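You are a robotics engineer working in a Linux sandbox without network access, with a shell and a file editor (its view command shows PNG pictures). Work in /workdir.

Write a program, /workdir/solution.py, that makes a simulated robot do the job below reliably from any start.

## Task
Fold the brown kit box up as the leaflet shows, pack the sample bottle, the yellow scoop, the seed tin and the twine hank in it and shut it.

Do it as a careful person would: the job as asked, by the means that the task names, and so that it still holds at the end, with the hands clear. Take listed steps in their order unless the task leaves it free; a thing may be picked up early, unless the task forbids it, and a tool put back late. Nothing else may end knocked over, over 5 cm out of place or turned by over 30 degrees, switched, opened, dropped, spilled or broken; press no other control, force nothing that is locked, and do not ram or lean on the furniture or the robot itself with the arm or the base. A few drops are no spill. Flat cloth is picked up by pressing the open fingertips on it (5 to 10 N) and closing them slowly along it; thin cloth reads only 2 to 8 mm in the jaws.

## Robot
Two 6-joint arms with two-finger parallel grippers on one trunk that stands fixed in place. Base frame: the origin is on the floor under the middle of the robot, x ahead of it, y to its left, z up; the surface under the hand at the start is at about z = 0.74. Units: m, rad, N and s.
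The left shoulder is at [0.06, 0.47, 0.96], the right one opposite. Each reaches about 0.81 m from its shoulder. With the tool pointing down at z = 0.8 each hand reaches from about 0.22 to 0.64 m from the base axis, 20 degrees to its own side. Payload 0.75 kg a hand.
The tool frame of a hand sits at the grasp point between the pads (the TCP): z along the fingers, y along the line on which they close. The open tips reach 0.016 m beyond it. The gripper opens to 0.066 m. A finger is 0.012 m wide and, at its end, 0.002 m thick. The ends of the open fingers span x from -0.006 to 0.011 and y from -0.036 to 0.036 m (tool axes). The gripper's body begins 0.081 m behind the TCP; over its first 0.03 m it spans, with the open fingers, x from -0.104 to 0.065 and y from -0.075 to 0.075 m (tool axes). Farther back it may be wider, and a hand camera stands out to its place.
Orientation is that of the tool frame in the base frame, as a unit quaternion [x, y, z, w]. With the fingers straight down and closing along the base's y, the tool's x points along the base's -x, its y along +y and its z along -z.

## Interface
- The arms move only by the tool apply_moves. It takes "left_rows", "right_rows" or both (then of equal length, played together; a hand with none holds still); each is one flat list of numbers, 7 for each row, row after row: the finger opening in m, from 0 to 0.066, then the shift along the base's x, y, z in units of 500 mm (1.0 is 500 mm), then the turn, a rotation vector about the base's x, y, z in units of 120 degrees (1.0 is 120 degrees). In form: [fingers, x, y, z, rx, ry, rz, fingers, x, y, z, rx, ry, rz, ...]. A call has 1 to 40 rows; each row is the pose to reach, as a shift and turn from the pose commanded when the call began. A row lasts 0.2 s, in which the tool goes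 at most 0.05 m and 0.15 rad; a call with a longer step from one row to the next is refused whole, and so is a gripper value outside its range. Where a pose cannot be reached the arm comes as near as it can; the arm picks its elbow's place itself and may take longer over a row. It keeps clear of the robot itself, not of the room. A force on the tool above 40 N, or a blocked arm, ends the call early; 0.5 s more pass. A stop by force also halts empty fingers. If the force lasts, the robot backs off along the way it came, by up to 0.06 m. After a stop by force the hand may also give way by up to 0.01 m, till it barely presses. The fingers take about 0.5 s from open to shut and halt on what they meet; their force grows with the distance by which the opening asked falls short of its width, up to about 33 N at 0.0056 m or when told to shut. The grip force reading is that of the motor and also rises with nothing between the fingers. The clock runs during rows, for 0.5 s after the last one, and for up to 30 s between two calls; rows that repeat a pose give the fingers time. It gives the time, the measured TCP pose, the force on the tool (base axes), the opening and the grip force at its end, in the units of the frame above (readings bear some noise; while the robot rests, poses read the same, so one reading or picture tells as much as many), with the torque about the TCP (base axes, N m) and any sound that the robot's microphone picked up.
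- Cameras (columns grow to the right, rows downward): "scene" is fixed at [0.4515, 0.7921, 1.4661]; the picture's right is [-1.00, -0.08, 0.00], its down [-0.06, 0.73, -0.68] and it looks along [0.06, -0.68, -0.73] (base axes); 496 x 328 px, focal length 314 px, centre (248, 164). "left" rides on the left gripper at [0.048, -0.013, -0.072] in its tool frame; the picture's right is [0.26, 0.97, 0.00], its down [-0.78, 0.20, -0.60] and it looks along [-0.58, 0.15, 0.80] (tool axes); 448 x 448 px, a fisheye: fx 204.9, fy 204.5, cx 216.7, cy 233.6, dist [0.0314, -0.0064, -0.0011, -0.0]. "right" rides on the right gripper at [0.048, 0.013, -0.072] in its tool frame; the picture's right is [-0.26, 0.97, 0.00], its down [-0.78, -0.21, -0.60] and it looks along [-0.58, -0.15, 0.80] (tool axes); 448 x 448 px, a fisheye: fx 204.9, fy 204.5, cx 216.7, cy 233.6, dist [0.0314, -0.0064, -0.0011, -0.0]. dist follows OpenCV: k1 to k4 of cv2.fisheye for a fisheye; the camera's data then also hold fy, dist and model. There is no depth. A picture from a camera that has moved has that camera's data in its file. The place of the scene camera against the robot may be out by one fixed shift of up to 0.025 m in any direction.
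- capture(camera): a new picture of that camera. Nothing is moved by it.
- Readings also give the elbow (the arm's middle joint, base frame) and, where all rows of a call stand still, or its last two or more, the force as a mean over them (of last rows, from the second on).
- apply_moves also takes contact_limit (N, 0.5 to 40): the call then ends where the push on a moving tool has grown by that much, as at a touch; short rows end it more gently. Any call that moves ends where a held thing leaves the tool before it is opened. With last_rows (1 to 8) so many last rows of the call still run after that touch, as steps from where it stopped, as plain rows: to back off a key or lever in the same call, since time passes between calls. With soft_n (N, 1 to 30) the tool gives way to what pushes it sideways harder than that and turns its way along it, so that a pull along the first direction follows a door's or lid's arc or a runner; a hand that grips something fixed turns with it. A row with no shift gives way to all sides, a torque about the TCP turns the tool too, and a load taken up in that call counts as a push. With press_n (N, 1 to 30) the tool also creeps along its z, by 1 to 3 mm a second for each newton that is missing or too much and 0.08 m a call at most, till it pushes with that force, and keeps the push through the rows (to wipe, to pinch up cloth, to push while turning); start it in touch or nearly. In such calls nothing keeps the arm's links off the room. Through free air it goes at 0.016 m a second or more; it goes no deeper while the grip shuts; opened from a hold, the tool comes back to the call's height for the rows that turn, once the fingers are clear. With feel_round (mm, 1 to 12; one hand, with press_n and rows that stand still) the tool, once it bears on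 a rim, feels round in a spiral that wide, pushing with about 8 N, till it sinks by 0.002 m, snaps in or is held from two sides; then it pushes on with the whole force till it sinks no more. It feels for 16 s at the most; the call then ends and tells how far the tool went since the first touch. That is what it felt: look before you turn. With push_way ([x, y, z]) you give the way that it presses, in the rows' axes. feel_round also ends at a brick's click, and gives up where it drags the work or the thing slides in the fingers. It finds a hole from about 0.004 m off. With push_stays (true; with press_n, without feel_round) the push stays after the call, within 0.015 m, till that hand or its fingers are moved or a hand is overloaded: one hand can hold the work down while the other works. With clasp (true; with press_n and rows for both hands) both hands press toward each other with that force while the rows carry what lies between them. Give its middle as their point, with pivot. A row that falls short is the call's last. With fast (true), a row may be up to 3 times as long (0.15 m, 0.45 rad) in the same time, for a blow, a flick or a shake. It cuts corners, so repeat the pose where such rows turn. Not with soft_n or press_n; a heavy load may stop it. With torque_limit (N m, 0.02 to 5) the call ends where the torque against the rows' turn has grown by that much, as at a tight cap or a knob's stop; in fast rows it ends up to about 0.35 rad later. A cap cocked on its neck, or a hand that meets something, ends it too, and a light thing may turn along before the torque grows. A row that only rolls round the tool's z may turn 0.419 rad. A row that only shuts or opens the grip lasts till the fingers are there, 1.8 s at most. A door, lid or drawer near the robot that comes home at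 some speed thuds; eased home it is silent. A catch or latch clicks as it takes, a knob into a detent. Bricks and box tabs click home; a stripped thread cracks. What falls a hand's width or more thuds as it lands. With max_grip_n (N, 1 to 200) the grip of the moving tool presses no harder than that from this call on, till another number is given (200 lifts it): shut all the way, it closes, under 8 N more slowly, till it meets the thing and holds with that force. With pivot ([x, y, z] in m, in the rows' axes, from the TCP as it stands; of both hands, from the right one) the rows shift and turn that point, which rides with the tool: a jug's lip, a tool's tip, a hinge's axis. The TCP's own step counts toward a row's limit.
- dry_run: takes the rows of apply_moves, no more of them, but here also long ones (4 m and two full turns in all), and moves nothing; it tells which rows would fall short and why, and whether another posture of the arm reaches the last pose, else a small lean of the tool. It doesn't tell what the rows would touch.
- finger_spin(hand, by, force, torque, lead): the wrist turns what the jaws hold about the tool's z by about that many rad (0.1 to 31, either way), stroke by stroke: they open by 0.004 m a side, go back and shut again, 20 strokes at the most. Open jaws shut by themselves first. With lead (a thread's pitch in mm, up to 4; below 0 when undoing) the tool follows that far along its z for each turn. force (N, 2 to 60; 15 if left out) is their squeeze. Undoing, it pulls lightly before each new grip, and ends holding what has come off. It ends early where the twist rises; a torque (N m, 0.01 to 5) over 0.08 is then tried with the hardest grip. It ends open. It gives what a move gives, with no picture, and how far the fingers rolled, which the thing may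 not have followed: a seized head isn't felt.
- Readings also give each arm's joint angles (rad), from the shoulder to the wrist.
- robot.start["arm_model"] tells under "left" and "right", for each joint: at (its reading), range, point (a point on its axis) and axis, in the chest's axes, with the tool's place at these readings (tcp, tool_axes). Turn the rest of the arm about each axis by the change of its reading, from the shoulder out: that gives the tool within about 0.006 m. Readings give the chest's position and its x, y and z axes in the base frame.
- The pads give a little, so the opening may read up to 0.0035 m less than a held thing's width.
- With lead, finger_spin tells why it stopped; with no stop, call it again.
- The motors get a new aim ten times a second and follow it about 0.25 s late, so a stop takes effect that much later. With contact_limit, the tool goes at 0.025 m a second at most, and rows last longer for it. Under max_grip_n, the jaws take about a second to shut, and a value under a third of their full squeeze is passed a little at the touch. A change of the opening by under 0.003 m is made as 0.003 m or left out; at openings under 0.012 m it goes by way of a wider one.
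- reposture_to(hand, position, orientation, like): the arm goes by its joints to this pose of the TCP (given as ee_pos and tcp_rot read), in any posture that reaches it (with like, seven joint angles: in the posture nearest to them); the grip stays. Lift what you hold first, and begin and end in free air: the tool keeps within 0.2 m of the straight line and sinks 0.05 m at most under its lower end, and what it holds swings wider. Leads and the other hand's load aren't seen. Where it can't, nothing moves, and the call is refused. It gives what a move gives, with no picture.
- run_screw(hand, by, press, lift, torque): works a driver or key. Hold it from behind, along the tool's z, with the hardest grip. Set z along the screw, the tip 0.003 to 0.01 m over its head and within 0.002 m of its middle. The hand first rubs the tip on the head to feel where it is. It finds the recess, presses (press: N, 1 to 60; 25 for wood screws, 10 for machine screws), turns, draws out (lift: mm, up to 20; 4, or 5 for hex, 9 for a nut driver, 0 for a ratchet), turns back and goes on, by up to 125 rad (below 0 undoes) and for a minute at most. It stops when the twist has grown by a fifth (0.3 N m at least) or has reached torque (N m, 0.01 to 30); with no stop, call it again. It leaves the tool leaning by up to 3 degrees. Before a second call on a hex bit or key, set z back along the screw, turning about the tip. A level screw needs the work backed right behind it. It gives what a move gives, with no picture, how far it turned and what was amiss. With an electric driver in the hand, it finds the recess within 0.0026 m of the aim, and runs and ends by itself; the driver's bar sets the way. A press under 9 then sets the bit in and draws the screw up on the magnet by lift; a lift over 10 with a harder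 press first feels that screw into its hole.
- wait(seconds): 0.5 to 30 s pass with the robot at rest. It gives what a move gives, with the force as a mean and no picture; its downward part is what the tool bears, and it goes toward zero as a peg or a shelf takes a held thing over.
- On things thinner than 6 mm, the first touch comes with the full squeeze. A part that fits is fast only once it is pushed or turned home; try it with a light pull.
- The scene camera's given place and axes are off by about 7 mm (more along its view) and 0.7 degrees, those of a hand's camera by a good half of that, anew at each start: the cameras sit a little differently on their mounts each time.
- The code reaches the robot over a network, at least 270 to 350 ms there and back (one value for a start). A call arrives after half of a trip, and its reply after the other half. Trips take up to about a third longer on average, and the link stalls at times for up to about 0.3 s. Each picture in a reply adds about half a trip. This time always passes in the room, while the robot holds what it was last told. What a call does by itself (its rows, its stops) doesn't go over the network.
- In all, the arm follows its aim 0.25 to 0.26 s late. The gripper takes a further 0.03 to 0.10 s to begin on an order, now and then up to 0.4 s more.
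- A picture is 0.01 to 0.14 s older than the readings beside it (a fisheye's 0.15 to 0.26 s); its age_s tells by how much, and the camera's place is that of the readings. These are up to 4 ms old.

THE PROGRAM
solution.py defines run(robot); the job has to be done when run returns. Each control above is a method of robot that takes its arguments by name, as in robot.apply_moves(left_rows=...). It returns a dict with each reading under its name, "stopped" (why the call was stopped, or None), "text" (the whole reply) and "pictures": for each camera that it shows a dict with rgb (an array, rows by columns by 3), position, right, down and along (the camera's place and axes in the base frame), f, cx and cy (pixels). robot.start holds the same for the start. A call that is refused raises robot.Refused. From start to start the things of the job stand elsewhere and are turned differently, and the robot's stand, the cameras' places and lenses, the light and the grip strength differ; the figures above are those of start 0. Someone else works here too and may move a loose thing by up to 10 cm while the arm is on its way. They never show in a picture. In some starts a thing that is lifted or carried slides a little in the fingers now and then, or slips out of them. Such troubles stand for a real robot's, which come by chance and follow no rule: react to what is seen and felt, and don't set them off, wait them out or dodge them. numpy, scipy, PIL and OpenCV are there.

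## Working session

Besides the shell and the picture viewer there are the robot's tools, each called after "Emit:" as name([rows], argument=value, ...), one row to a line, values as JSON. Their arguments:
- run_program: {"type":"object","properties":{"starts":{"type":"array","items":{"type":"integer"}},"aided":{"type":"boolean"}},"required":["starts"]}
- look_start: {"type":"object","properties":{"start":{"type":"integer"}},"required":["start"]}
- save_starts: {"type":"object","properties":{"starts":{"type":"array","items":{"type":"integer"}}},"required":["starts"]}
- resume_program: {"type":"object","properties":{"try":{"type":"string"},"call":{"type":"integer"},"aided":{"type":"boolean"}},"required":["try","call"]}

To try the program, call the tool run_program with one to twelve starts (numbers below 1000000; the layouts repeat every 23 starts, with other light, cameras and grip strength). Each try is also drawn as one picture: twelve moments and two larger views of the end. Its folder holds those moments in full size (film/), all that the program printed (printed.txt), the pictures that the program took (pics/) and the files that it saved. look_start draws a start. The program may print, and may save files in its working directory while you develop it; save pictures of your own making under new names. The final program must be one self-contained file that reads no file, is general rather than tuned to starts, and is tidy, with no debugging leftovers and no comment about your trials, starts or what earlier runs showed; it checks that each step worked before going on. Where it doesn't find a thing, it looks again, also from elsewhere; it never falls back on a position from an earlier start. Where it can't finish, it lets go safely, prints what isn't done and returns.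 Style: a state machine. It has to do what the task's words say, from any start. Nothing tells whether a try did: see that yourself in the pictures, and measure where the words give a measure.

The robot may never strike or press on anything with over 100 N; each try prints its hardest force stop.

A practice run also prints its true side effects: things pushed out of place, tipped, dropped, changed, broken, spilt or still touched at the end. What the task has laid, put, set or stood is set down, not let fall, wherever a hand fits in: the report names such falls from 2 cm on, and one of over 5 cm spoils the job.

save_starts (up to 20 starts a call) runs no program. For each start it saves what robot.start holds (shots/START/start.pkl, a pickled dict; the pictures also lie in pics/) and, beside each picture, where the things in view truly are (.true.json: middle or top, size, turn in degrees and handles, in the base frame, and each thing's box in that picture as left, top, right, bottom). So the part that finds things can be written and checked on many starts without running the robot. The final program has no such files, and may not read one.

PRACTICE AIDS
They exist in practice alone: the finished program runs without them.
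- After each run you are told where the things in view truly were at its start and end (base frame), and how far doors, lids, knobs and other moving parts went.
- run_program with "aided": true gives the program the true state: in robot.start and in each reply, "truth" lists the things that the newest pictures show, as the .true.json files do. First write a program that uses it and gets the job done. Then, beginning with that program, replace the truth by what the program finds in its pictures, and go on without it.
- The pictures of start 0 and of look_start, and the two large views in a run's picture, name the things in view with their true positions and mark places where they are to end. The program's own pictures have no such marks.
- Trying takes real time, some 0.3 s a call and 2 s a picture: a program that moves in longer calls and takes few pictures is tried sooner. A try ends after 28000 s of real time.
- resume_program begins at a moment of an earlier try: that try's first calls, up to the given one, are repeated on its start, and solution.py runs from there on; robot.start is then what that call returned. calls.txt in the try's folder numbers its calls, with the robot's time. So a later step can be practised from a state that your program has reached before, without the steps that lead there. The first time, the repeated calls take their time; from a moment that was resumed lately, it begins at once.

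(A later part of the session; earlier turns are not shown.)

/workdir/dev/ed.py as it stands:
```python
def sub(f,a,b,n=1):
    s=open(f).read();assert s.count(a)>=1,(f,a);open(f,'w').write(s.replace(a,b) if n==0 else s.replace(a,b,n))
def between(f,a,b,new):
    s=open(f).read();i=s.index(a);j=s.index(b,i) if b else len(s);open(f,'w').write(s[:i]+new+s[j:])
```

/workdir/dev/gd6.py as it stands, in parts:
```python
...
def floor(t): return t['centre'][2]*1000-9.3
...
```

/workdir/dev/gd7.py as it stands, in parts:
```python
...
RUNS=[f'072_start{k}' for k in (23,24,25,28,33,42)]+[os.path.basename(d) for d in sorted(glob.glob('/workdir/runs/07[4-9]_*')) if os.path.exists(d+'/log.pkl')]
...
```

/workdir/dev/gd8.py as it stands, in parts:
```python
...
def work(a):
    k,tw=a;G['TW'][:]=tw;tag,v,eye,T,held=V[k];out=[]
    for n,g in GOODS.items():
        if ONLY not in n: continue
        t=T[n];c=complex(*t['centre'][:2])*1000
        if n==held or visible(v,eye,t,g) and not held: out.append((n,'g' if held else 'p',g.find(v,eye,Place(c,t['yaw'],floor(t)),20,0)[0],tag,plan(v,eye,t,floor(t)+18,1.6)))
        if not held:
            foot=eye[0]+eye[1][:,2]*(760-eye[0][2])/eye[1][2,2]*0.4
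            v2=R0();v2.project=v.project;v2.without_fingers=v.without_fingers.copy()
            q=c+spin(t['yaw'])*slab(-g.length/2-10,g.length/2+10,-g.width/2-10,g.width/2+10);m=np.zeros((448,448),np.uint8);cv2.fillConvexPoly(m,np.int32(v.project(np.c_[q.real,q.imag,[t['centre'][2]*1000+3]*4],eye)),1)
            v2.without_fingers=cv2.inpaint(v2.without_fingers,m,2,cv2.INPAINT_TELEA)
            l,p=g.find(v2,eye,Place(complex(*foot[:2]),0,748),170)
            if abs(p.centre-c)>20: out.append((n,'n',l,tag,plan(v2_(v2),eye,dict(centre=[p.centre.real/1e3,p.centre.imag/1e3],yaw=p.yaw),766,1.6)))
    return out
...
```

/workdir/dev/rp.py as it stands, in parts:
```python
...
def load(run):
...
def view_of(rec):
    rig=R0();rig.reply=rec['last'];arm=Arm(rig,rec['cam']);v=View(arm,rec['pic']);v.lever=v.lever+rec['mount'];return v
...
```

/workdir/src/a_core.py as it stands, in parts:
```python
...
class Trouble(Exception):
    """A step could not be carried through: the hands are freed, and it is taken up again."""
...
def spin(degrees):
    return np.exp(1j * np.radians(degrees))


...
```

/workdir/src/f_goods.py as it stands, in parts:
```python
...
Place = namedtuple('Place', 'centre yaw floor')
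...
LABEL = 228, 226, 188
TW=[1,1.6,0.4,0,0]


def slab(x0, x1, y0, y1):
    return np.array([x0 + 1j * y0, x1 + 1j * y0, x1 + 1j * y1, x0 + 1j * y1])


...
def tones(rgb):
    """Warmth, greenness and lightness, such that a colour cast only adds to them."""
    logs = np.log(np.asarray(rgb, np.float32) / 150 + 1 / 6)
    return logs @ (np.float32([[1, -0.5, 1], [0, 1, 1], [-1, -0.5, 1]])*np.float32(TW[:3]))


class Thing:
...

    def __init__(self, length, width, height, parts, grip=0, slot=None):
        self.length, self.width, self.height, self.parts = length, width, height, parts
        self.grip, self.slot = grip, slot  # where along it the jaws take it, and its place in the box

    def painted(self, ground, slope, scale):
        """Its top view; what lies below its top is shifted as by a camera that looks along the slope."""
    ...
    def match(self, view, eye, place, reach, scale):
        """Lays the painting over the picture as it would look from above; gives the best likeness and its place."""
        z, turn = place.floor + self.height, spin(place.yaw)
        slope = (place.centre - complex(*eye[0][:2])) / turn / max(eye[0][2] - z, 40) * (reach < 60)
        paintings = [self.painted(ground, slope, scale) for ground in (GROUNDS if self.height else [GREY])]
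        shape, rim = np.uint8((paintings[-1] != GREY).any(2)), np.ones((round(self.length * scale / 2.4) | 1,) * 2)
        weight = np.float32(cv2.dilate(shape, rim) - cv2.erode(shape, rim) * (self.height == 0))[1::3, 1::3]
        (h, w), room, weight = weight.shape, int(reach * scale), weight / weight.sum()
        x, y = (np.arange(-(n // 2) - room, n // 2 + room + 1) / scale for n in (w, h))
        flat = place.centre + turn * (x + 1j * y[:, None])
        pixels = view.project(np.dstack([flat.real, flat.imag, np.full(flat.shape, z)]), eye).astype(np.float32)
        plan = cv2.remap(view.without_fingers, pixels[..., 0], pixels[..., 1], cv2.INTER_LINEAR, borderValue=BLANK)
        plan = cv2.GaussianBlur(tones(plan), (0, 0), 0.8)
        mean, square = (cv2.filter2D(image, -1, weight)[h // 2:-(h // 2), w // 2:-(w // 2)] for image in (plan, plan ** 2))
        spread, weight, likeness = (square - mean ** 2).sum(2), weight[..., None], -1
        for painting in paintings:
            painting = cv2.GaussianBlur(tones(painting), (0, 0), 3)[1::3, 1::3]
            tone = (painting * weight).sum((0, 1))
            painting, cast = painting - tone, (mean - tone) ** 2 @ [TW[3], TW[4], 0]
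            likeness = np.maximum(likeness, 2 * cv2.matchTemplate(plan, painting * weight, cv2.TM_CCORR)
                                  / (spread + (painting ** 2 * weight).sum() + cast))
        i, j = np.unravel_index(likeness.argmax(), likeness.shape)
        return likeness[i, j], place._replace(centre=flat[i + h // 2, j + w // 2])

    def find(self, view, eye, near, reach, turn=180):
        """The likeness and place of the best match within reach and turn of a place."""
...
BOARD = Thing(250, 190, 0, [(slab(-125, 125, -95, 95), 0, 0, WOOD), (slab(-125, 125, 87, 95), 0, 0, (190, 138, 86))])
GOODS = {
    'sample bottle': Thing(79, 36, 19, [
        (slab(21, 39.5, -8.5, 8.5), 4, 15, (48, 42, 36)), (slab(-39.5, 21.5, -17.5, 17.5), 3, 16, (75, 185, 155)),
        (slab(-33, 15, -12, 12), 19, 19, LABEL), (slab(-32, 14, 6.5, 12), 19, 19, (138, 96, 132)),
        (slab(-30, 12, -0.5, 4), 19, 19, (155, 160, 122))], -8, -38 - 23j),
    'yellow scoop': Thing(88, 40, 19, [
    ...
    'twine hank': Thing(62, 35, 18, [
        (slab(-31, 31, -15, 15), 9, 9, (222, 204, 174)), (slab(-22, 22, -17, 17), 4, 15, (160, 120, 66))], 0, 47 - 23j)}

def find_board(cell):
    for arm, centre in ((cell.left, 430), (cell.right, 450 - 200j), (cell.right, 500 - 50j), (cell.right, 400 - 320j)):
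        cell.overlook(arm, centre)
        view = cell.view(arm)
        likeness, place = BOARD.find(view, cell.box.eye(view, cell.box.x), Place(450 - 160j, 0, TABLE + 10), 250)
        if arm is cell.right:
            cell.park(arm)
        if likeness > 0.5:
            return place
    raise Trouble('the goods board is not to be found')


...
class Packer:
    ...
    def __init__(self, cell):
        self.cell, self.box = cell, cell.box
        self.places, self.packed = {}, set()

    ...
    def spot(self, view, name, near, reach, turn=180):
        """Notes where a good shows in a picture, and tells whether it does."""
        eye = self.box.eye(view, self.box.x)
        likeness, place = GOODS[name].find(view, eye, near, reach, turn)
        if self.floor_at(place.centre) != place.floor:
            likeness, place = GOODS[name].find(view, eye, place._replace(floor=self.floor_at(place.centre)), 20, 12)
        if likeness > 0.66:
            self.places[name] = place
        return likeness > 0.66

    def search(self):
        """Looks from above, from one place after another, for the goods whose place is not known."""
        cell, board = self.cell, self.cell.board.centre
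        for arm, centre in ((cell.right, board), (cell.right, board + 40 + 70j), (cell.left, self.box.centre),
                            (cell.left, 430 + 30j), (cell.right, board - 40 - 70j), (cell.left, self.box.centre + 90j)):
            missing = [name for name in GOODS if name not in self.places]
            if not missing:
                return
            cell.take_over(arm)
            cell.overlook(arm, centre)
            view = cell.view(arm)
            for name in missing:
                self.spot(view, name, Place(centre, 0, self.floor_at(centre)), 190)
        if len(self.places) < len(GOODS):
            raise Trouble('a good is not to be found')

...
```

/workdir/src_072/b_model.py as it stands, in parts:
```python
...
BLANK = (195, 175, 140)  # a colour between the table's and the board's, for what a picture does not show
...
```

View /workdir/v/a.png

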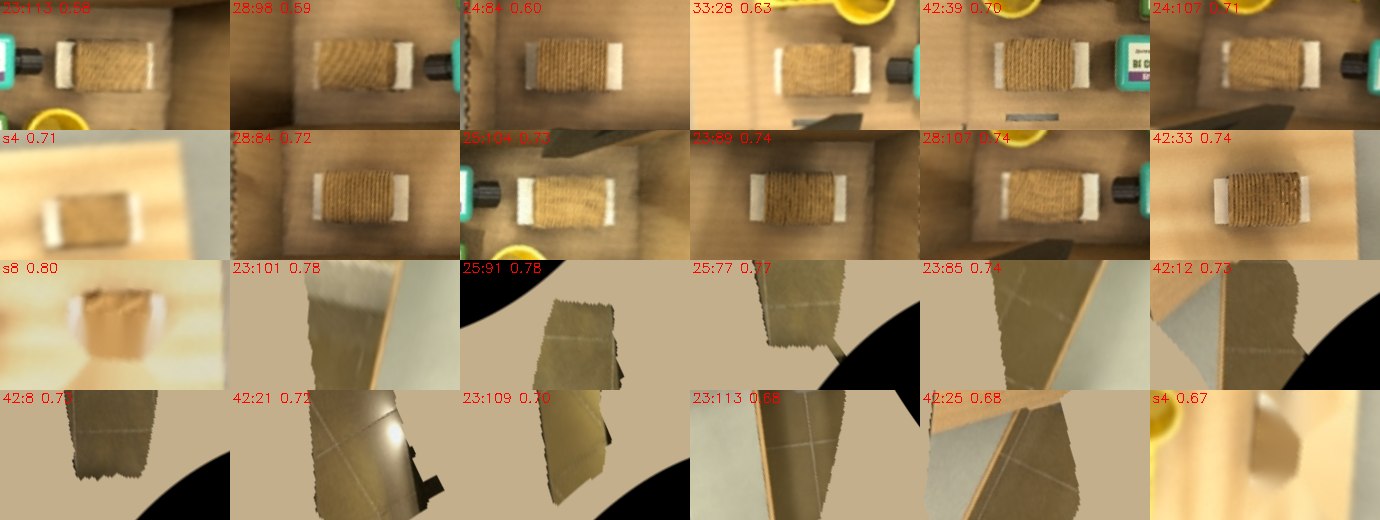

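```bash
cd /workdir && python - <<'E'
import sys;sys.path.insert(0,'dev')
from ed import *
f='src/f_goods.py'
sub(f,'''        plan = cv2.GaussianBlur(tones(plan), (0, 0), 0.8)
        mean, square = (cv2.filter2D(image, -1, weight)[h // 2:-(h // 2), w // 2:-(w // 2)] for image in (plan, plan ** 2))
''','''        unseen, plan = np.float32((plan == BLANK).all(2)), cv2.GaussianBlur(tones(plan), (0, 0), 0.8)
        unseen, mean, square = (cv2.filter2D(image, -1, weight)[h // 2:-(h // 2), w // 2:-(w // 2)]
                                for image in (unseen, plan, plan ** 2))
''')
sub(f,"        i, j = np.unravel_index(likeness.argmax(), likeness.shape)\n","        likeness *= (1.12 - 1.5 * unseen * (self.height > 0)).clip(0, 1)\n        i, j = np.unravel_index(likeness.argmax(), likeness.shape)\n")
sub('dev/gd8.py',"if abs(p.centre-c)>20:","if abs(p.centre-c)>35:")
sub('dev/gd8.py',"floor(t)),20,0)","floor(t)),30,0)")
E
cd dev; python gd8.py "study([[1,2.2,.36,.2,.4]])"
```

```text
[1, 2.2, 0.36, 0.2, 0.4] 279s
  ttle 29 pos 60(s8) 66(s18) 67(s22) 68(s20) 69.0 77.0 neg 52(25:104) 51(24:107) 50(28:107) 43.0 36.0 held 38.0 45.0
  coop 29 pos 16(s10) 59(s4) 63(s2) 68(23:97) 69.0 80.0 neg 55(s8) 41(23:85) 39(25:81) 36.0 29.0 held 68.0 76.0
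   tin 29 pos 44(s8) 62(s12) 65(s20) 69(s16) 69.0 75.0 neg 49(23:81) 46(25:81) 45(28:98) 44.0 35.0 held 33.0 53.0
  hank 32 pos 58(23:113) 59(28:98) 60(24:84) 63(33:28) 71.0 77.0 neg 69(42:12) 67(23:101) 67(23:85) 62.0 52.0 held 31.0 55.0
```

View /workdir/v/a.png

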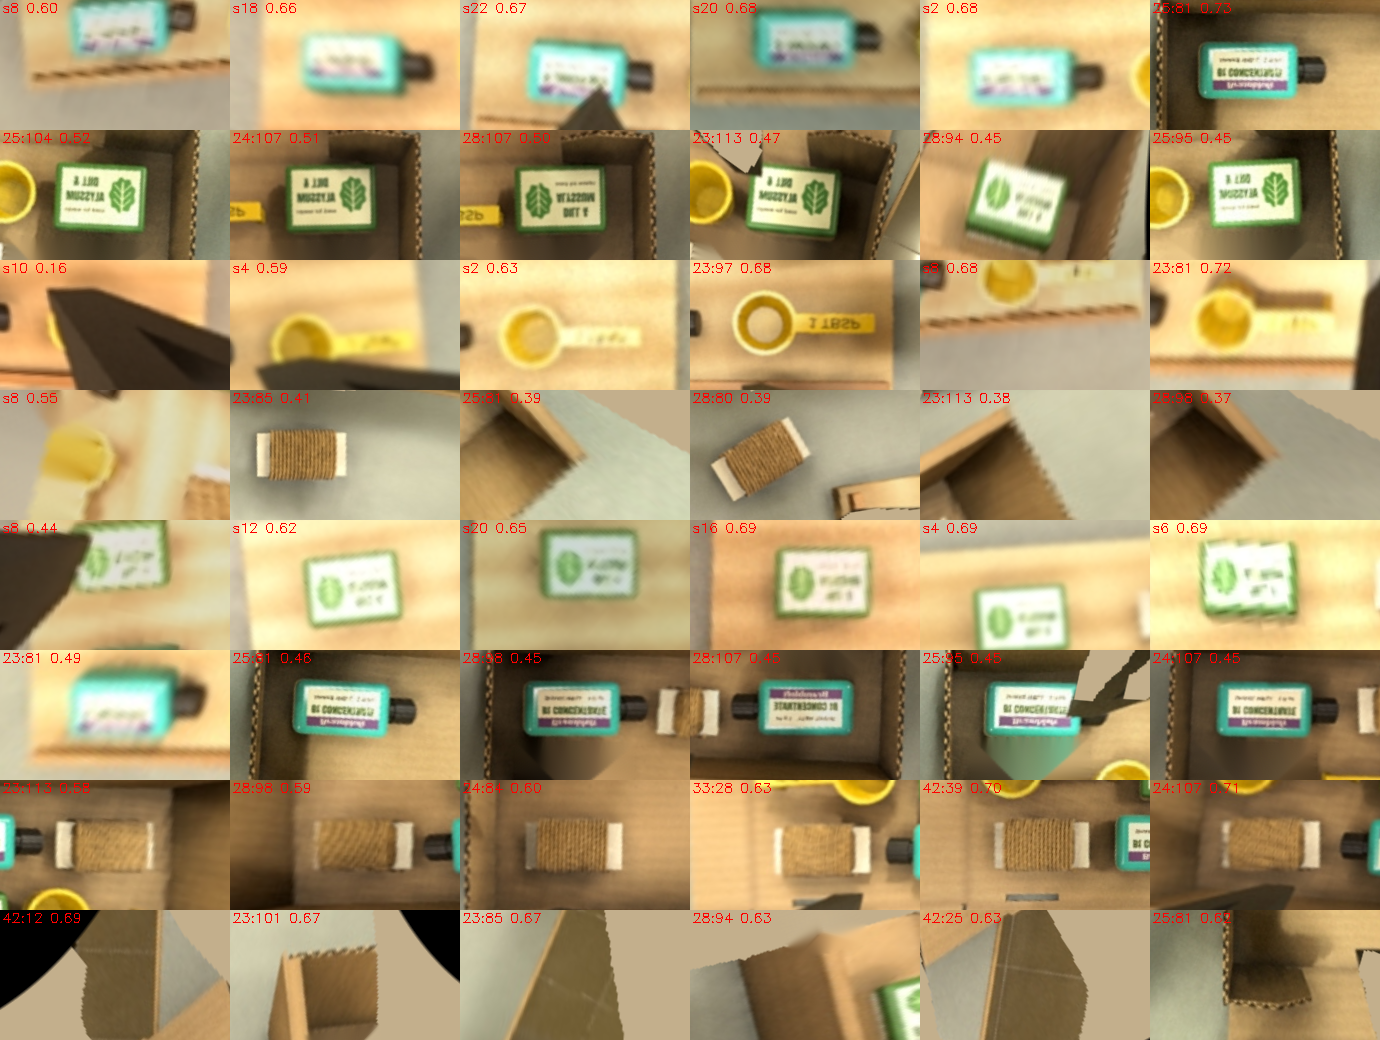

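```bash
cd /workdir && python - <<'E'
import sys;sys.path.insert(0,'dev')
from ed import *
f='src/f_goods.py'
sub(f,"\nTW=[1,1.6,0.4,0,0]","")
sub(f,"(np.float32([[1, -0.5, 1], [0, 1, 1], [-1, -0.5, 1]])*np.float32(TW[:3]))","np.float32([[1, -1.1, 0.36], [0, 2.2, 0.36], [-1, -1.1, 0.36]])")
sub(f,"[TW[3], TW[4], 0]","[0.2, 0.4, 0]")
sub(f,"(slab(-22, 22, -17, 17), 4, 15, (160, 120, 66))], 0, 47 - 23j)}","(slab(-22, 22, -17, 17), 5, 17, (165, 124, 68))], 0, 47 - 23j, 0.7)}")
sub(f,"grip=0, slot=None):","grip=0, slot=None, sure=0.57):")
sub(f,"and its place in the box\n","and its place in the box\n        self.sure = sure  # the likeness that nothing else has to it\n")
between(f,"        if likeness > 0.66:","    def search",'''        shows = likeness > (max(0.54, GOODS[name].sure - 0.04 * self.vain_searches) if turn == 180 else 0.48)
        if shows:
            self.places[name] = place
        return shows

''')
sub(f,"self.places, self.packed = {}, set()","self.places, self.packed, self.vain_searches = {}, set(), 0")
sub(f,"            raise Trouble('a good is not to be found')","            self.vain_searches += 1\n            raise Trouble('a good is not to be found')")
E
cat > dev/gd9.py <<'E'
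from gd7 import *
out={n:[] for n in GOODS}
for run in RUNS:
    for i,rec in enumerate(load(run)):
        for f in rec.get('finds',[]):
            if f[0]=='goods board':
                l,p=BOARD.find(view_of(rec),f[1],Place(*f[2]),f[3],f[4]);t=rec['T'][f[0]];print(run,i,f'{f[5]:.2f} {l:.2f} {abs(p.centre-complex(*t["centre"][:2])*1000):.0f}')
            elif f[3]==16:
                l,p=GOODS[f[0]].find(view_of(rec),f[1],Place(*f[2]),16,0);t=rec['T'][f[0]];c=complex(*t['centre'][:2])*1000
                out[f[0]].append(f"{l*100:.0f}:{((f[2][0]-c)/spin(p.yaw)).real:.0f}>{((p.centre-c)/spin(p.yaw)).real:.0f}")
for n in out: print(n,*out[n])
E
cd dev; python gd9.py; cd ..; for s in 23 24 25 28; do grep -E "^(put|search|RECOVER)" runs/072_start$s/out.txt | cut -c1-150| tail -4; done
```

```text
072_start23 1 0.61 0.61 10
072_start24 1 0.46 0.46 11
072_start24 2 0.72 0.73 11
072_start25 1 0.33 0.32 46
072_start25 2 0.80 0.81 4
put yellow scoop r(-40,180,-30) c402 t886+12 
put yellow scoop l(0,0,0) c416 t919+13 ttle:247,-166,19,-74 coop:35,28,12,2  tin:-49,26,12,0 hank:46,-20,12,-1
put sample bottle r(-45,180,-20) c431 t950+11 
put sample bottle l(0,0,0) c445 t981+12 ttle:-38,-21,12,1 coop:34,29,12,3  tin:-48,35,12,-5 hank:46,-18,12,0
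put seed tin r(-5,180,0) c382 t866+11 
put seed tin l(0,0,0) c394 t896+14 ttle:214,-257,19,73 coop:37,27,12,0  tin:-54,26,12,1 hank:47,-24,12,-4
put sample bottle r(-10,180,0) c409 t927+11 
put sample bottle l(0,0,0) c421 t958+14 ttle:-41,-20,12,-1 coop:37,27,12,-1  tin:-53,36,12,-1 hank:46,-24,12,-4
put seed tin r(0,180,0) c363 t819+12 
put seed tin l(0,0,0) c375 t850+14 ttle:-38,-28,12,1 coop:37,25,12,2  tin:-49,25,12,0 hank:146,-378,19,18
put twine hank r(0,0,0) c390 t881+12 
put twine hank l(0,180,0) c402 t912+13 ttle:-38,-27,12,2 coop:36,28,12,3  tin:-49,26,12,0 hank:46,-20,12,1
put sample bottle r(0,0,0) c380 t829+10 
put sample bottle l(0,0,0) c392 t856+12 ttle:-40,-20,12,-1 coop:250,-252,19,11  tin:-50,35,12,0 hank:43,-19,12,2
put yellow scoop r(-10,0,0) c407 t886+11 
put yellow scoop l(0,180,0) c419 t916+14 ttle:-40,-20,12,-1 coop:34,26,12,0  tin:-50,35,12,0 hank:42,-25,12,0Traceback (most recent call last):
  File "/workdir/dev/gd9.py", line 7, in <module>
    l,p=BOARD.find(view_of(rec),f[1],Place(*f[2]),f[3],f[4]);t=rec['T'][f[0]];print(run,i,f'{f[5]:.2f} {l:.2f} {abs(p.centre-complex(*t["centre"][:2])*1000):.0f}')
                                                               ~~~~~~~~^^^^^^
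KeyError: 'goods board'
```

```bash
cd /workdir/dev && sed -i "s/if f\[0\]=='goods board':/if f[0]=='goods board' and 0:/" gd9.py && python gd9.py; cd ..; for s in 23 28; do sed -n '/^raise_back/,$p' runs/072_start$s/out.txt | grep -vE "^(put|search)" | cut -c1-130; done; awk '/push_over/{p=1} p' runs/072_start23/det.txt | cut -c1-125
```

```text
sample bottle 25:-9>1 49:-2>-1 42:-3>-3 56:2>2 57:-2>-3 56:-2>-1 46:-6>-5 53:-7>-5 36:-5>-6 59:0>1 49:1>7
yellow scoop 65:6>13 70:-2>-1 78:1>0 77:-3>-1 77:-2>-3 69:-3>-1 67:-1>-3 74:9>5 69:-5>-4 68:1>3 81:3>3
seed tin 52:1>-3 45:-4>-2 34:1>-2 53:-2>1 41:1>-3 57:-3>-2 30:-3>-2 56:8>7 26:-6>-4 40:0>1 49:3>3
twine hank 62:2>6 52:1>-5 55:-2>-5 38:-3>-16 58:2>8 54:0>-5 58:1>3 55:3>-3 32:5>22 47:5>-2 45:-4>-4 51:1>5
raise_back  c327 t698+20 
push_over  c462 t1011+19 L=61 rbe=89(-5) 
take_over  c469 t1030+14 B=90 L=63 lbe=90(-4) flap=52(-4) 
tuck  c475 t1044+24 T=91(-6) I=88(+6) B=86(+6) L=84(-7) flap=96(+36) 
press  c490 t1068+15 B=86(+9) L=93(-11) flap=86 
press  c497 t1084+15 B=87(+7) L=96(-13) flap=84 
end t1110 F=89 T=91 I=88 B=87 L=96 rs=90 ls=90 lfe=90 lbe=89 lw=88 rfe=90 rbe=90 rw=88 flap=84 ttle:-38,-18,12,-1 coop:36,30,12,2 
raise_back  c310 t659+20 B=87(-49) 
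push_over  c436 t947+18 L=61(-12) rbe=89(-5) lbe=90(-5) 
take_over  c443 t965+14 B=90 L=67 flap=51 
tuck  c449 t979+20 B=88 L=81 flap=105(+13) 
press  c462 t999+15 B=87 L=95 flap=85 
end t1025 F=89 T=82 I=97 B=87 L=95 flap=85 rs=91 rfe=90 rbe=89 rw=88 ls=90 lfe=90 lbe=89 lw=88 ttle:-40,-18,12,-2 coop:33,28,12,0 
   c463 push_over l -45,165,166 -46,229,149 e2 F10/0 g66.1/66/0 
 #117 push_over  378,206,-15 d-2,2,1 t0 0.1s
   c465 push_over l -45,12,147 -45,78,147 e1 F12/-2 g66.1/66/0 L6 rbe89
   c466 push_over l -45,-70,143 -44,-14,109 e2 F3/3 g66.1/66/0 L52
   c467 push_over r 24,-106,99 24,-84,119 e2 F17/-6 g30.4/30/0 
   c468 push_over l -45,-79,129 -45,-23,94 e2 F5/2 g66.1/66/0 L61
 #118 push_over  377,205,-15 d-3,3,-0 t0 B=35(+58) L=61 flap=48(-7) rbe=89(-5) 0.5s
push_over  c462 t1011+19 L=61 rbe=89(-5) 
   c470 take_over r 24,-67,94 24,-45,115 e3 F8/1 g30.4/30/0 L63 flap52
   c471 take_over l -43,22,159 -43,78,124 e2 F12/-5 g66.1/66/0 
   c472 take_over l 59,100,88 -8,100,88 e1 F12/2 g66.1/66/0 B90 lbe90
 #119 take_over  378,204,-15 d-2,2,0 t0 B=90 flap=52(-8) lbe=90(-5) 0.5s
   c474 take_over l 58,73,32 -8,73,32 e2 F4/3 g66.1/66/0 
 #120 take_over  377,204,-15 d-3,2,0 t0 0.1s
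take_over  c469 t1030+14 B=90 L=63 lbe=90(-4) flap=52(-4) 
   c476 squeeze l 61,65,32 -5,65,31 e3 F2/-1 g66.1/66/0 L69 flap68 mv1,-7
   c476 squeeze r 25,-74,72 25,-52,93 e4 F4/2 g30.4/30/0 
 #121 squeeze  375,196,-15 d-4,1,-0 t0 L=69 flap=68 0.5s
squeeze  22,76 p2.1 c475 t1044+3 B=91 L=69 flap=68 
   c478 squeeze l 59,65,32 -7,65,31 e3 F7/0 g66.1/66/0 flap83 mv-0,-7
   c478 squeeze r 25,-69,69 25,-47,90 e3 F16/1 g30.4/30/1 
 #122 squeeze  373,189,-15 d-4,1,-0 t0 flap=83(+4) 0.5s
squeeze  22,90 p3.0 c477 t1047+3 B=91 L=68(-4) flap=83(+4) 
   c480 squeeze l 60,71,31 -6,70,31 e3 F6/0 g66.1/66/0 flap94 mv1,-4
   c480 squeeze r 26,-59,71 26,-37,93 e4 F7/2 g30.8/30/1 
 #123 squeeze  372,186,-15 d-5,2,0 t0 flap=94 0.5s
squeeze  22,98 p3.4 c479 t1050+3 B=90 L=68(-4) flap=94 
   c482 squeeze l 60,68,31 -6,68,31 e3 F7/-1 g66.1/66/0 flap104 mv0,-4
   c482 squeeze r 26,-58,68 26,-36,89 e3 F10/2 g30.8/30/1 
 #124 squeeze  371,182,-15 d-5,2,-0 t0 flap=104 0.5s
squeeze  22,107 p3.8 c481 t1054+3 B=90 L=68 flap=104 
   c484 squeeze l 59,68,31 -7,68,31 e3 F7/0 g66.1/66/0 L78 mv-1,-4
   c484 squeeze r 25,-59,46 25,-37,67 e1 F6/0 g30.4/30/1 
 #125 squeeze  370,178,-15 d-4,2,-0 t0 L=78(-11) flap=105(+13) 0.5s
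squeeze  12,105 p3.8 c483 t1057+3 B=91 L=78(-11) flap=105(+13) 
   c486 squeeze l 59,72,31 -7,72,31 e6 F10/0 g66.1/66/0 T91 I88 flap108
   c486 squeeze r 25,-54,45 25,-34,66 e16 F11/9 g29.4/30/0 
 #126 squeeze  369,177,-15 d-5,2,0 t0 T=91(-6) I=88(+6) flap=108(+25) 0.6s
squeeze  14,118 p3.8 c485 t1060+3 T=91(-6) I=88(+6) B=91 L=79 flap=108(+25) 
   c488 tuck l 60,71,31 -6,71,31 e5 F5/-0 g66.1/66/0 flap104
   c488 tuck r 26,-57,45 26,-37,66 e16 F10/8 g29.0/30/0 
   c489 tuck l 57,99,99 -9,99,98 e1 F8/-7 g66.1/66/0 B86 L84 flap96
 #127 tuck  369,175,-15 d-4,2,0 t0 I=88(+6) B=86(+6) L=84(-7) flap=96(+36) 0.1s
tuck  c475 t1044+24 T=91(-6) I=88(+6) B=86(+6) L=84(-7) flap=96(+36) 
   c491 press l -45,-22,95 -45,-21,95 e2 F14/-4 g1.4/2/0 
   c492 press l -46,-31,62 -46,-30,61 e2 F1/-0 g1.4/2/0 
   c493 press r 25,-100,89 25,-75,107 e2 F16/-5 g30.4/30/0 flap91 mv1,-9
   c494 press l -48,-32,44 -48,-31,44 e3 F5/0 g1.0/2/0 L93 flap86
   c495 press l -45,-41,119 -45,19,91 e2 F8/-8 g66.1/66/0 
 #129 press  372,168,-16 d0,3,0 t0 I=88(+6) B=86(+9) L=93(-11) flap=86 2.4s
press  c490 t1068+15 B=86(+9) L=93(-11) flap=86 
   c498 press l -46,-26,78 -46,-24,77 e2 F12/4 g2.4/2/0 
   c499 press l -46,-33,47 -46,-30,46 e2 F4/-1 g2.4/2/0 
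   c500 press r 25,-135,131 25,-110,149 e1 F8/-8 g30.4/30/0 
   c501 press l -45,-32,45 -45,-30,44 e2 F3/-1 g2.1/2/0 L96 flap84
   c502 press l -44,-43,119 -44,17,91 e2 F9/-9 g66.1/66/0 
 #131 press  371,167,-16 d-1,2,-0 t0 I=88(+6) B=87(+7) L=96(-13) 2.3s
press  c497 t1084+15 B=87(+7) L=96(-13) flap=84 
   c505 rise l -44,-42,119 -44,18,91 e2 F8/-8 g66.1/66/0 
   c507 rise r 30,-145,128 29,-102,158 e1 F8/-6 g52.5/52/0 
end t1110 F=89 T=91 I=88 B=87 L=96 rs=90 ls=90 lfe=90 lbe=89 lw=88 rfe=90 rbe=90 rw=88 flap=84 ttle:-38,-18,12,-1 coop:36,30,
```

```bash
cd /workdir && wc -l src/*.py && cat src/a_core.py
```

```text
   383 src/a_core.py
   433 src/b_model.py
   265 src/c_cell.py
   481 src/d_fold.py
   215 src/e_lid.py
   317 src/f_goods.py
   164 src/g_job.py
    98 src/z_dev.py
  2356 total
"""Folds the kit box as its leaflet shows, packs the four goods in it and shuts the lid.

The left hand folds while the right one holds the card down. Both hand cameras follow a jointed model of the box, and
every state of the job looks at its result before it hands over to the next.
Lengths are in mm and forces in N; creases, tilts and yaws are in degrees, joints in rad.
"""
import math
import re
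from collections import Counter, namedtuple
from contextlib import suppress
from functools import cached_property
from itertools import product

import cv2
import numpy as np
from scipy.ndimage import gaussian_filter, map_coordinates
from scipy.optimize import least_squares
from scipy.spatial.transform import Rotation

TABLE = 740.0
UP = np.array([0.0, 0.0, 1.0])
DOWNWARD = np.diag([-1.0, 1.0, -1.0])
TIPS = np.array([4.7, 0.0, 16.0])  # midway between the fingertips, in the tool's axes
OPEN = 66.0
FULL_GRIP = 200


class Trouble(Exception):
    """A step could not be carried through: the hands are freed, and it is taken up again."""


class Stopped(Trouble):
    """The robot ended a move early."""


class Lost(Trouble):
    """The picture does not agree with the model of the box."""


# ------------------------------------------------------------------------------------------------ geometry
def sin(degrees):
    return math.sin(math.radians(degrees))


def cos(degrees):
    return math.cos(math.radians(degrees))


def heading(degrees):
    return np.array([cos(degrees), sin(degrees)])


def bearing(v):
    return math.degrees(math.atan2(v[1], v[0]))


def wrap(degrees):
    return (degrees + 180) % 360 - 180


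def spin(degrees):
    return np.exp(1j * np.radians(degrees))


def unit(v):
    return v / np.maximum(np.linalg.norm(v, axis=-1, keepdims=True), 1e-12)


def cross(a, b):
    return np.array([a[1] * b[2] - a[2] * b[1], a[2] * b[0] - a[0] * b[2], a[0] * b[1] - a[1] * b[0]])


def about_y(a):
    c, s = math.cos(a), math.sin(a)
    return np.array([[c, 0, s], [0, 1, 0], [-s, 0, c]])


def about_z(a):
    c, s = math.cos(a), math.sin(a)
    return np.array([[c, -s, 0], [s, c, 0], [0, 0, 1]])


def turned(vector):
    return cv2.Rodrigues(np.asarray(vector, float))[0]


def turn_between(R0, R1):
    return Rotation.from_matrix(R1 @ R0.T).as_rotvec()


def tool_axes(x, z):
    return np.array([x, cross(z, x), z]).T


# ------------------------------------------------------------------------------------------------ the arms
Aim = namedtuple('Aim', 'p R grip rows load', defaults=(None, None, None, 1, None))
Aim.__doc__ = """A pose of the TCP to reach in at least so many rows, with the opening and the wrench to exert there."""
HOLD = Aim(rows=2)


def aim_at(point, R, on=TIPS, grip=None, rows=1, push=(0, 0, 0), through=None):
    """Brings the tool's point `on` to `point`; the push acts through that point, or through another of the tool."""
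    lever = R @ (on if through is None else through)
    return Aim(point - R @ on, R, grip, rows, np.r_[push, cross(lever, push)])


class Arm:
    """Kinematics of one arm, and a model of its soft, sticking joints by which commands are corrected."""
    LOW = np.array([-3.054, -1.815, 0.035, -3.054, -1.832, -3.054])
    HIGH = np.array([3.054, 1.2217, 3.106, 3.054, 2.199, 3.054])
    STIFFNESS = np.array([162, 200, 305, 67, 165, 13]) * 1e3
    PLAY = np.array([2.8, 18.6, 7, 2.7, 3.7, 3]) / 1e3
    ELBOW, FOREARM, HAND = np.array([59.6, 0, 300]), 300, 199.7

    def __init__(self, rig, name):
        self.rig, self.name = rig, name
        self.side = 1 if name == 'right' else -1
        self.shoulder = np.array([60, -470.0 * self.side, 960])
        self.error = np.zeros(6)  # what the joints truly stand at, beyond their readings
        self.shift, self.twist = np.zeros(3), np.eye(3)  # and where the hand then still lies off
        self.offset = np.zeros(6)  # what the joints miss their aim by
        self.resync(self.gap)

    def forward(self, q):
        upper = about_z(self.side * q[0]) @ about_y(q[1])
        fore = upper @ about_y(q[2])
        R = fore @ about_z(self.side * q[3]) @ about_y(q[4]) @ about_z(self.side * q[5])
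        return self.shoulder + upper @ self.ELBOW + fore[:, 2] * self.FOREARM + R[:, 2] * self.HAND, R

    def inverse(self, p, R, near=None):
        wrist = p - self.HAND * R[:, 2] - self.shoulder
        pan, r = math.atan2(wrist[1], wrist[0]), math.hypot(wrist[0], wrist[1])
        span, upper = math.hypot(r, wrist[2]), math.hypot(*self.ELBOW)
        c = (upper ** 2 + span ** 2 - self.FOREARM ** 2) / (2 * upper * span)
        if abs(c) > 1:
            return None
        lift = math.atan2(r, wrist[2]) - math.acos(c)
        pitch = math.atan2(r - upper * math.sin(lift), wrist[2] - upper * math.cos(lift))
        lift -= math.atan2(self.ELBOW[0], self.ELBOW[2])
        M = (about_z(pan) @ about_y(pitch)).T @ R
        q = np.array([self.side * pan, lift, pitch - lift, self.side * math.atan2(M[1, 2], M[0, 2]),
                      math.acos(min(1, max(-1, M[2, 2]))), self.side * math.atan2(M[2, 1], -M[2, 0])])
        if near is None:
            return q
        flipped = q * [1, 1, 1, 1, -1, 1] + [0, 0, 0, math.pi, 0, math.pi]
        return min((near + (c - near + math.pi) % math.tau - math.pi for c in (q, flipped)),
                   key=lambda c: abs(c - near).sum())

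    def jacobian(self, q):
        upper = about_z(self.side * q[0]) @ about_y(q[1])
        fore = upper @ about_y(q[2])
        wrist = fore @ about_z(self.side * q[3])
        z = (wrist @ about_y(q[4]))[:, 2]
        hand = z * self.HAND
        from_elbow = hand + fore[:, 2] * self.FOREARM
        whole = from_elbow + upper @ self.ELBOW
        axes = np.array([UP * self.side, upper[:, 1], upper[:, 1], self.side * fore[:, 2], wrist[:, 1], self.side * z])
        return np.r_[np.cross(axes, [whole, whole, from_elbow, hand, hand, hand]).T, axes.T]

    def sag(self, q):
        upper, fore = math.sin(q[1]), math.sin(q[1] + q[2])
        return -2 * self.jacobian(q)[2] / self.STIFFNESS + [0, 0.017 * upper + 0.0133 * fore, 0.004 * fore, 0, 0, 0]

    def joints_for(self, aim, near=None):
        return self.inverse(aim.p - self.shift, self.twist.T @ aim.R, near)

    def margin(self, aims):
        """How far, in rad, the arm keeps from its limits and from a straight wrist or elbow along these aims."""
        q, least = None, 9
        for aim in aims:
            q = self.joints_for(aim, q)
            if q is None:
                return -9
            least = min(least, (self.HIGH - q).min(), (q - self.LOW).min(), q[4] - 0.22, q[2] - 0.76)
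        return least

    def easiest(self, choices, path):
        """The choice whose path the arm can follow with the least turning."""
        def effort(choice):
            q = self.joints_for(path(choice)[0])
            return abs(q - self.q).max() + 0.7 * abs(q[5])
        choices = [choice for choice in choices if self.margin(path(choice)) > 0.05]
        if not choices:
            raise Trouble(f'out of the {self.name} hand\'s reach')
        return min(choices, key=effort)

    def reading(self, name):
        return np.array(self.rig.reply[f'{self.name}_{name}'], float)

    @property
    def gap(self):
        return float(self.reading('gripper_width')) * 1000

    @property
    def squeeze(self):
        return float(self.reading('grasp_force'))

    def read_joints(self):
        q = self.reading('joint angles')[[0, 1, 3, 4, 5, 6]]
        return self.inverse(self.reading('ee_pos') * 1000, self.forward(q)[1], q)

    def placed(self, q):
        p, R = self.forward(q)
        return p + self.shift, self.twist @ R

    def pose(self):
        return self.placed(self.read_joints() + self.error)

    def fingertips(self):
        p, R = self.pose()
        return [p + R @ (TIPS + [0, sign * self.gap / 2, 0]) for sign in (-1, 1)]

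    @property
    def force(self):
        return self.reading('contact_force')

    def correct(self, error, shift, twist):
        """Takes a new estimate of the readings' errors; the hand stays where it is."""
        self.q = self.q + error - self.error
        self.error, self.shift, self.twist = error, shift, twist
        self.aim = Aim(*self.placed(self.q), *self.aim[2:])

    def displace(self, shift):
        """Moves the standing aim to where a hand that is held fast really is."""
        self.aim = self.aim._replace(p=self.aim.p + shift)
        self.q = self.solve([self.aim])[0]

    def resync(self, grip):
        """Works out the standing command after a stop, which leaves the hand barely pressing."""
        q = self.read_joints()
        self.command = self.forward(q - self.sag(q))
        self.q, self.aim = q + self.error, Aim(*self.pose(), grip, 1, np.zeros(6))
        self.sliding, self.unsure = np.zeros(6), True

    def steps(self, aims, speed, turn):
        """Cuts a path into one aim for each row."""
        last, rows = self.aim, []
        for aim in aims:
            p, R = last.p if aim.p is None else aim.p, last.R if aim.R is None else aim.R
            grip = last.grip if aim.grip is None else min(max(aim.grip, 0), OPEN)
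            load = aim.load if aim.load is not None else last.load * (aim.p is None)
            swing = turn_between(last.R, R)
            count = math.ceil(max(np.linalg.norm(p - last.p) / speed, np.linalg.norm(swing) / turn, aim.rows) - 1e-6)
            for f in np.arange(1, count + 1) / count:
                rows.append(Aim(last.p + (p - last.p) * f, turned(swing * f) @ last.R,
                                last.grip + (grip - last.grip) * f, 1, last.load + (load - last.load) * f))
            last = rows[-1]
        return rows

    def solve(self, steps):
        q, path = self.q, []
        for step in steps:
            q = self.joints_for(step, q)
            if q is None or (q > self.HIGH).any() or (q < self.LOW).any() or abs(q[4]) < 0.18:
                raise Trouble(f'out of the {self.name} hand\'s reach')
            path.append(q)
        return path

    def commands(self, steps, path):
        """The poses to command so that the joints, with their sag, friction and load, come to rest on the path."""
        out = []
        for step, q in zip(steps, path):
            if np.linalg.norm(step.load[:3]) > 1:
                self.sliding = np.clip((q - self.q) / 0.0006 + [0, 0.3 * (step.load[2] < -12), 0, 0, 0, 0], -1, 1)
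            else:
                self.sliding = np.clip(self.sliding + (q - self.q) / 0.002, -1, 1)
            self.q, self.aim = q, step
            lead = self.PLAY * self.sliding + self.jacobian(q).T @ step.load / self.STIFFNESS
            out.append((*self.forward(q - self.error - self.offset - self.sag(q) + lead), step.grip))
        return out

    def go(self, *aims, **options):
        self.rig.move({self: aims}, **options)

    def reposture(self, aim):
        """Goes to a pose by the joints, after which the standing command is known exactly."""
        q = self.joints_for(aim)
        if q is None:
            raise Trouble(f'out of the {self.name} hand\'s reach')
        p, R = self.forward(q - self.error - self.sag(q))
        self.rig.call('reposture_to', hand=self.name, position=(p / 1000).tolist(),
                      orientation=Rotation.from_matrix(R).as_quat().tolist(), like=np.insert(q, 2, 0).tolist())
        self.command, self.q, self.aim = (p, R), q, Aim(aim.p, aim.R, self.aim.grip, 1, np.zeros(6))
        self.sliding, self.offset, self.unsure = np.zeros(6), np.zeros(6), False

    def travel(self, aim, height):
        """Rises to the height at least, swings over by the joints and comes down on the aim."""
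        start, end = (Aim(np.r_[a.p[:2], max(height, a.p[2])], a.R, grip) for a, grip in ((self.aim, None), (aim, aim.grip)))
        q0, q1 = self.joints_for(start, self.q), self.joints_for(end)
        if q0 is None or q1 is None:
            raise Trouble(f'out of the {self.name} hand\'s reach')
        way = [start]
        if self.unsure:
            self.go(start, speed=45)
            self.reposture(end)
            way, start, q0 = [], end, q1
        for f in np.linspace(0, 1, int(abs(q1 - q0).max() / 0.3) + 2)[1:]:
            p, R = self.placed(q0 + (q1 - q0) * f)
            way.append(Aim(np.r_[p[:2], start.p[2] + (end.p[2] - start.p[2]) * f], R, aim.grip))
        self.go(*way, Aim(aim.p, aim.R, aim.grip), HOLD, speed=45, turn=0.14)
        self.offset += 0.35 * (self.read_joints() + self.error - self.q) - 0.15 * self.offset


class Rig:
    """The robot: plays paths on one arm or both, and keeps the last reply."""

    def __init__(self, robot):
        self.robot, self.reply = robot, robot.start
        self.left, self.right = Arm(self, 'left'), Arm(self, 'right')
        self.pin = None  # the aim with which the right hand holds the card down
        self.clicks = 0

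    def call(self, tool, **arguments):
        try:
            self.reply = getattr(self.robot, tool)(**arguments)
        except self.robot.Refused as refusal:
            for arm in (self.left, self.right):
                arm.resync(arm.aim.grip)
            raise Trouble(f'refused: {refusal}') from None
        self.clicks += sum(line.count('click') for line in self.reply['text'].splitlines() if 'heard' in line)

    @staticmethod
    def within_limits(starts, commands):
        """Adds rows wherever one of the arms would have to take too long a step."""
        rows = {arm: [] for arm in commands}
        for ends in zip(*commands.values()):
            moves = [(a[0], a[1], b[0] - a[0], turn_between(a[1], b[1]), b[2]) for a, b in zip(starts, ends)]
            count = math.ceil(max(max(np.linalg.norm(m[2]) / 48, np.linalg.norm(m[3]) / 0.145, 1) for m in moves))
            for arm, (p, R, shift, swing, grip) in zip(rows, moves):
                rows[arm] += [(p + shift * f, turned(swing * f) @ R, grip) for f in np.arange(1, count + 1) / count]
            starts = ends
        return rows

    def send(self, rows, options):
        """Plays as many of the rows as one call takes, and tells how many those were."""
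        count = min(40, len(next(iter(rows.values()))))
        flat = {}
        for arm, own in rows.items():
            p0, R0 = arm.command
            flat[arm] = np.array([np.r_[grip / 1000, (p - p0) / 500, turn_between(R0, R) / math.radians(120)]
                                  for p, R, grip in own[:count]])
            count = min([count, *np.flatnonzero(np.linalg.norm(flat[arm][:, 4:], axis=1) > 1.24)])
            flat[arm][:, 0] = flat[arm][:, 0].clip(0, OPEN / 1000)
        self.call('apply_moves', **{f'{arm.name}_rows': flat[arm][:count].ravel().tolist() for arm in rows}, **options)
        for arm, own in rows.items():
            arm.command = own[count - 1][:2]
        return count

    def move(self, paths, speed=24, turn=0.11, grip_n=None):
        """Plays a path of aims on each arm given; speed and turn are the most for one row."""
        steps = {arm: arm.steps(aims, speed, turn) for arm, aims in paths.items()}
        longest = max(map(len, steps.values()))
        steps = {arm: own + own[-1:] * (longest - len(own)) for arm, own in steps.items()}
        joints = {arm: arm.solve(own) for arm, own in steps.items()}
        rows = {arm: arm.commands(own, joints[arm]) for arm, own in steps.items()}
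        options = {} if grip_n is None else {'max_grip_n': float(grip_n)}
        while len(next(iter(rows.values()))):
            rows = self.within_limits([arm.command for arm in rows], rows)
            done = self.send(rows, options)
            if self.reply['stopped']:
                row = re.search(r'stopped in row (\d+)', self.reply['text'])
                slipped = row and 'held thing' in self.reply['text']
                for arm, own in rows.items():
                    planned = arm.q, arm.aim
                    arm.resync(arm.gap)
                    if slipped:
                        arm.q, arm.aim = planned
                if not slipped:
                    why = str(self.reply['stopped'])
                    self.press_again(paths)
                    raise Stopped(why)
                done = max(1, min(int(row.group(1)), len(own) - 1))
            rows = {arm: own[done:] for arm, own in rows.items()}

    def press_again(self, moved):
        """A stop also takes the push off the hand that stood still."""
        pin, self.pin = self.pin, None
        for arm in (self.left, self.right):
            if arm not in moved:
                arm.resync(arm.aim.grip)
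        if pin and self.right not in moved:
            self.right.go(pin._replace(rows=3), HOLD)
            self.pin = pin
```

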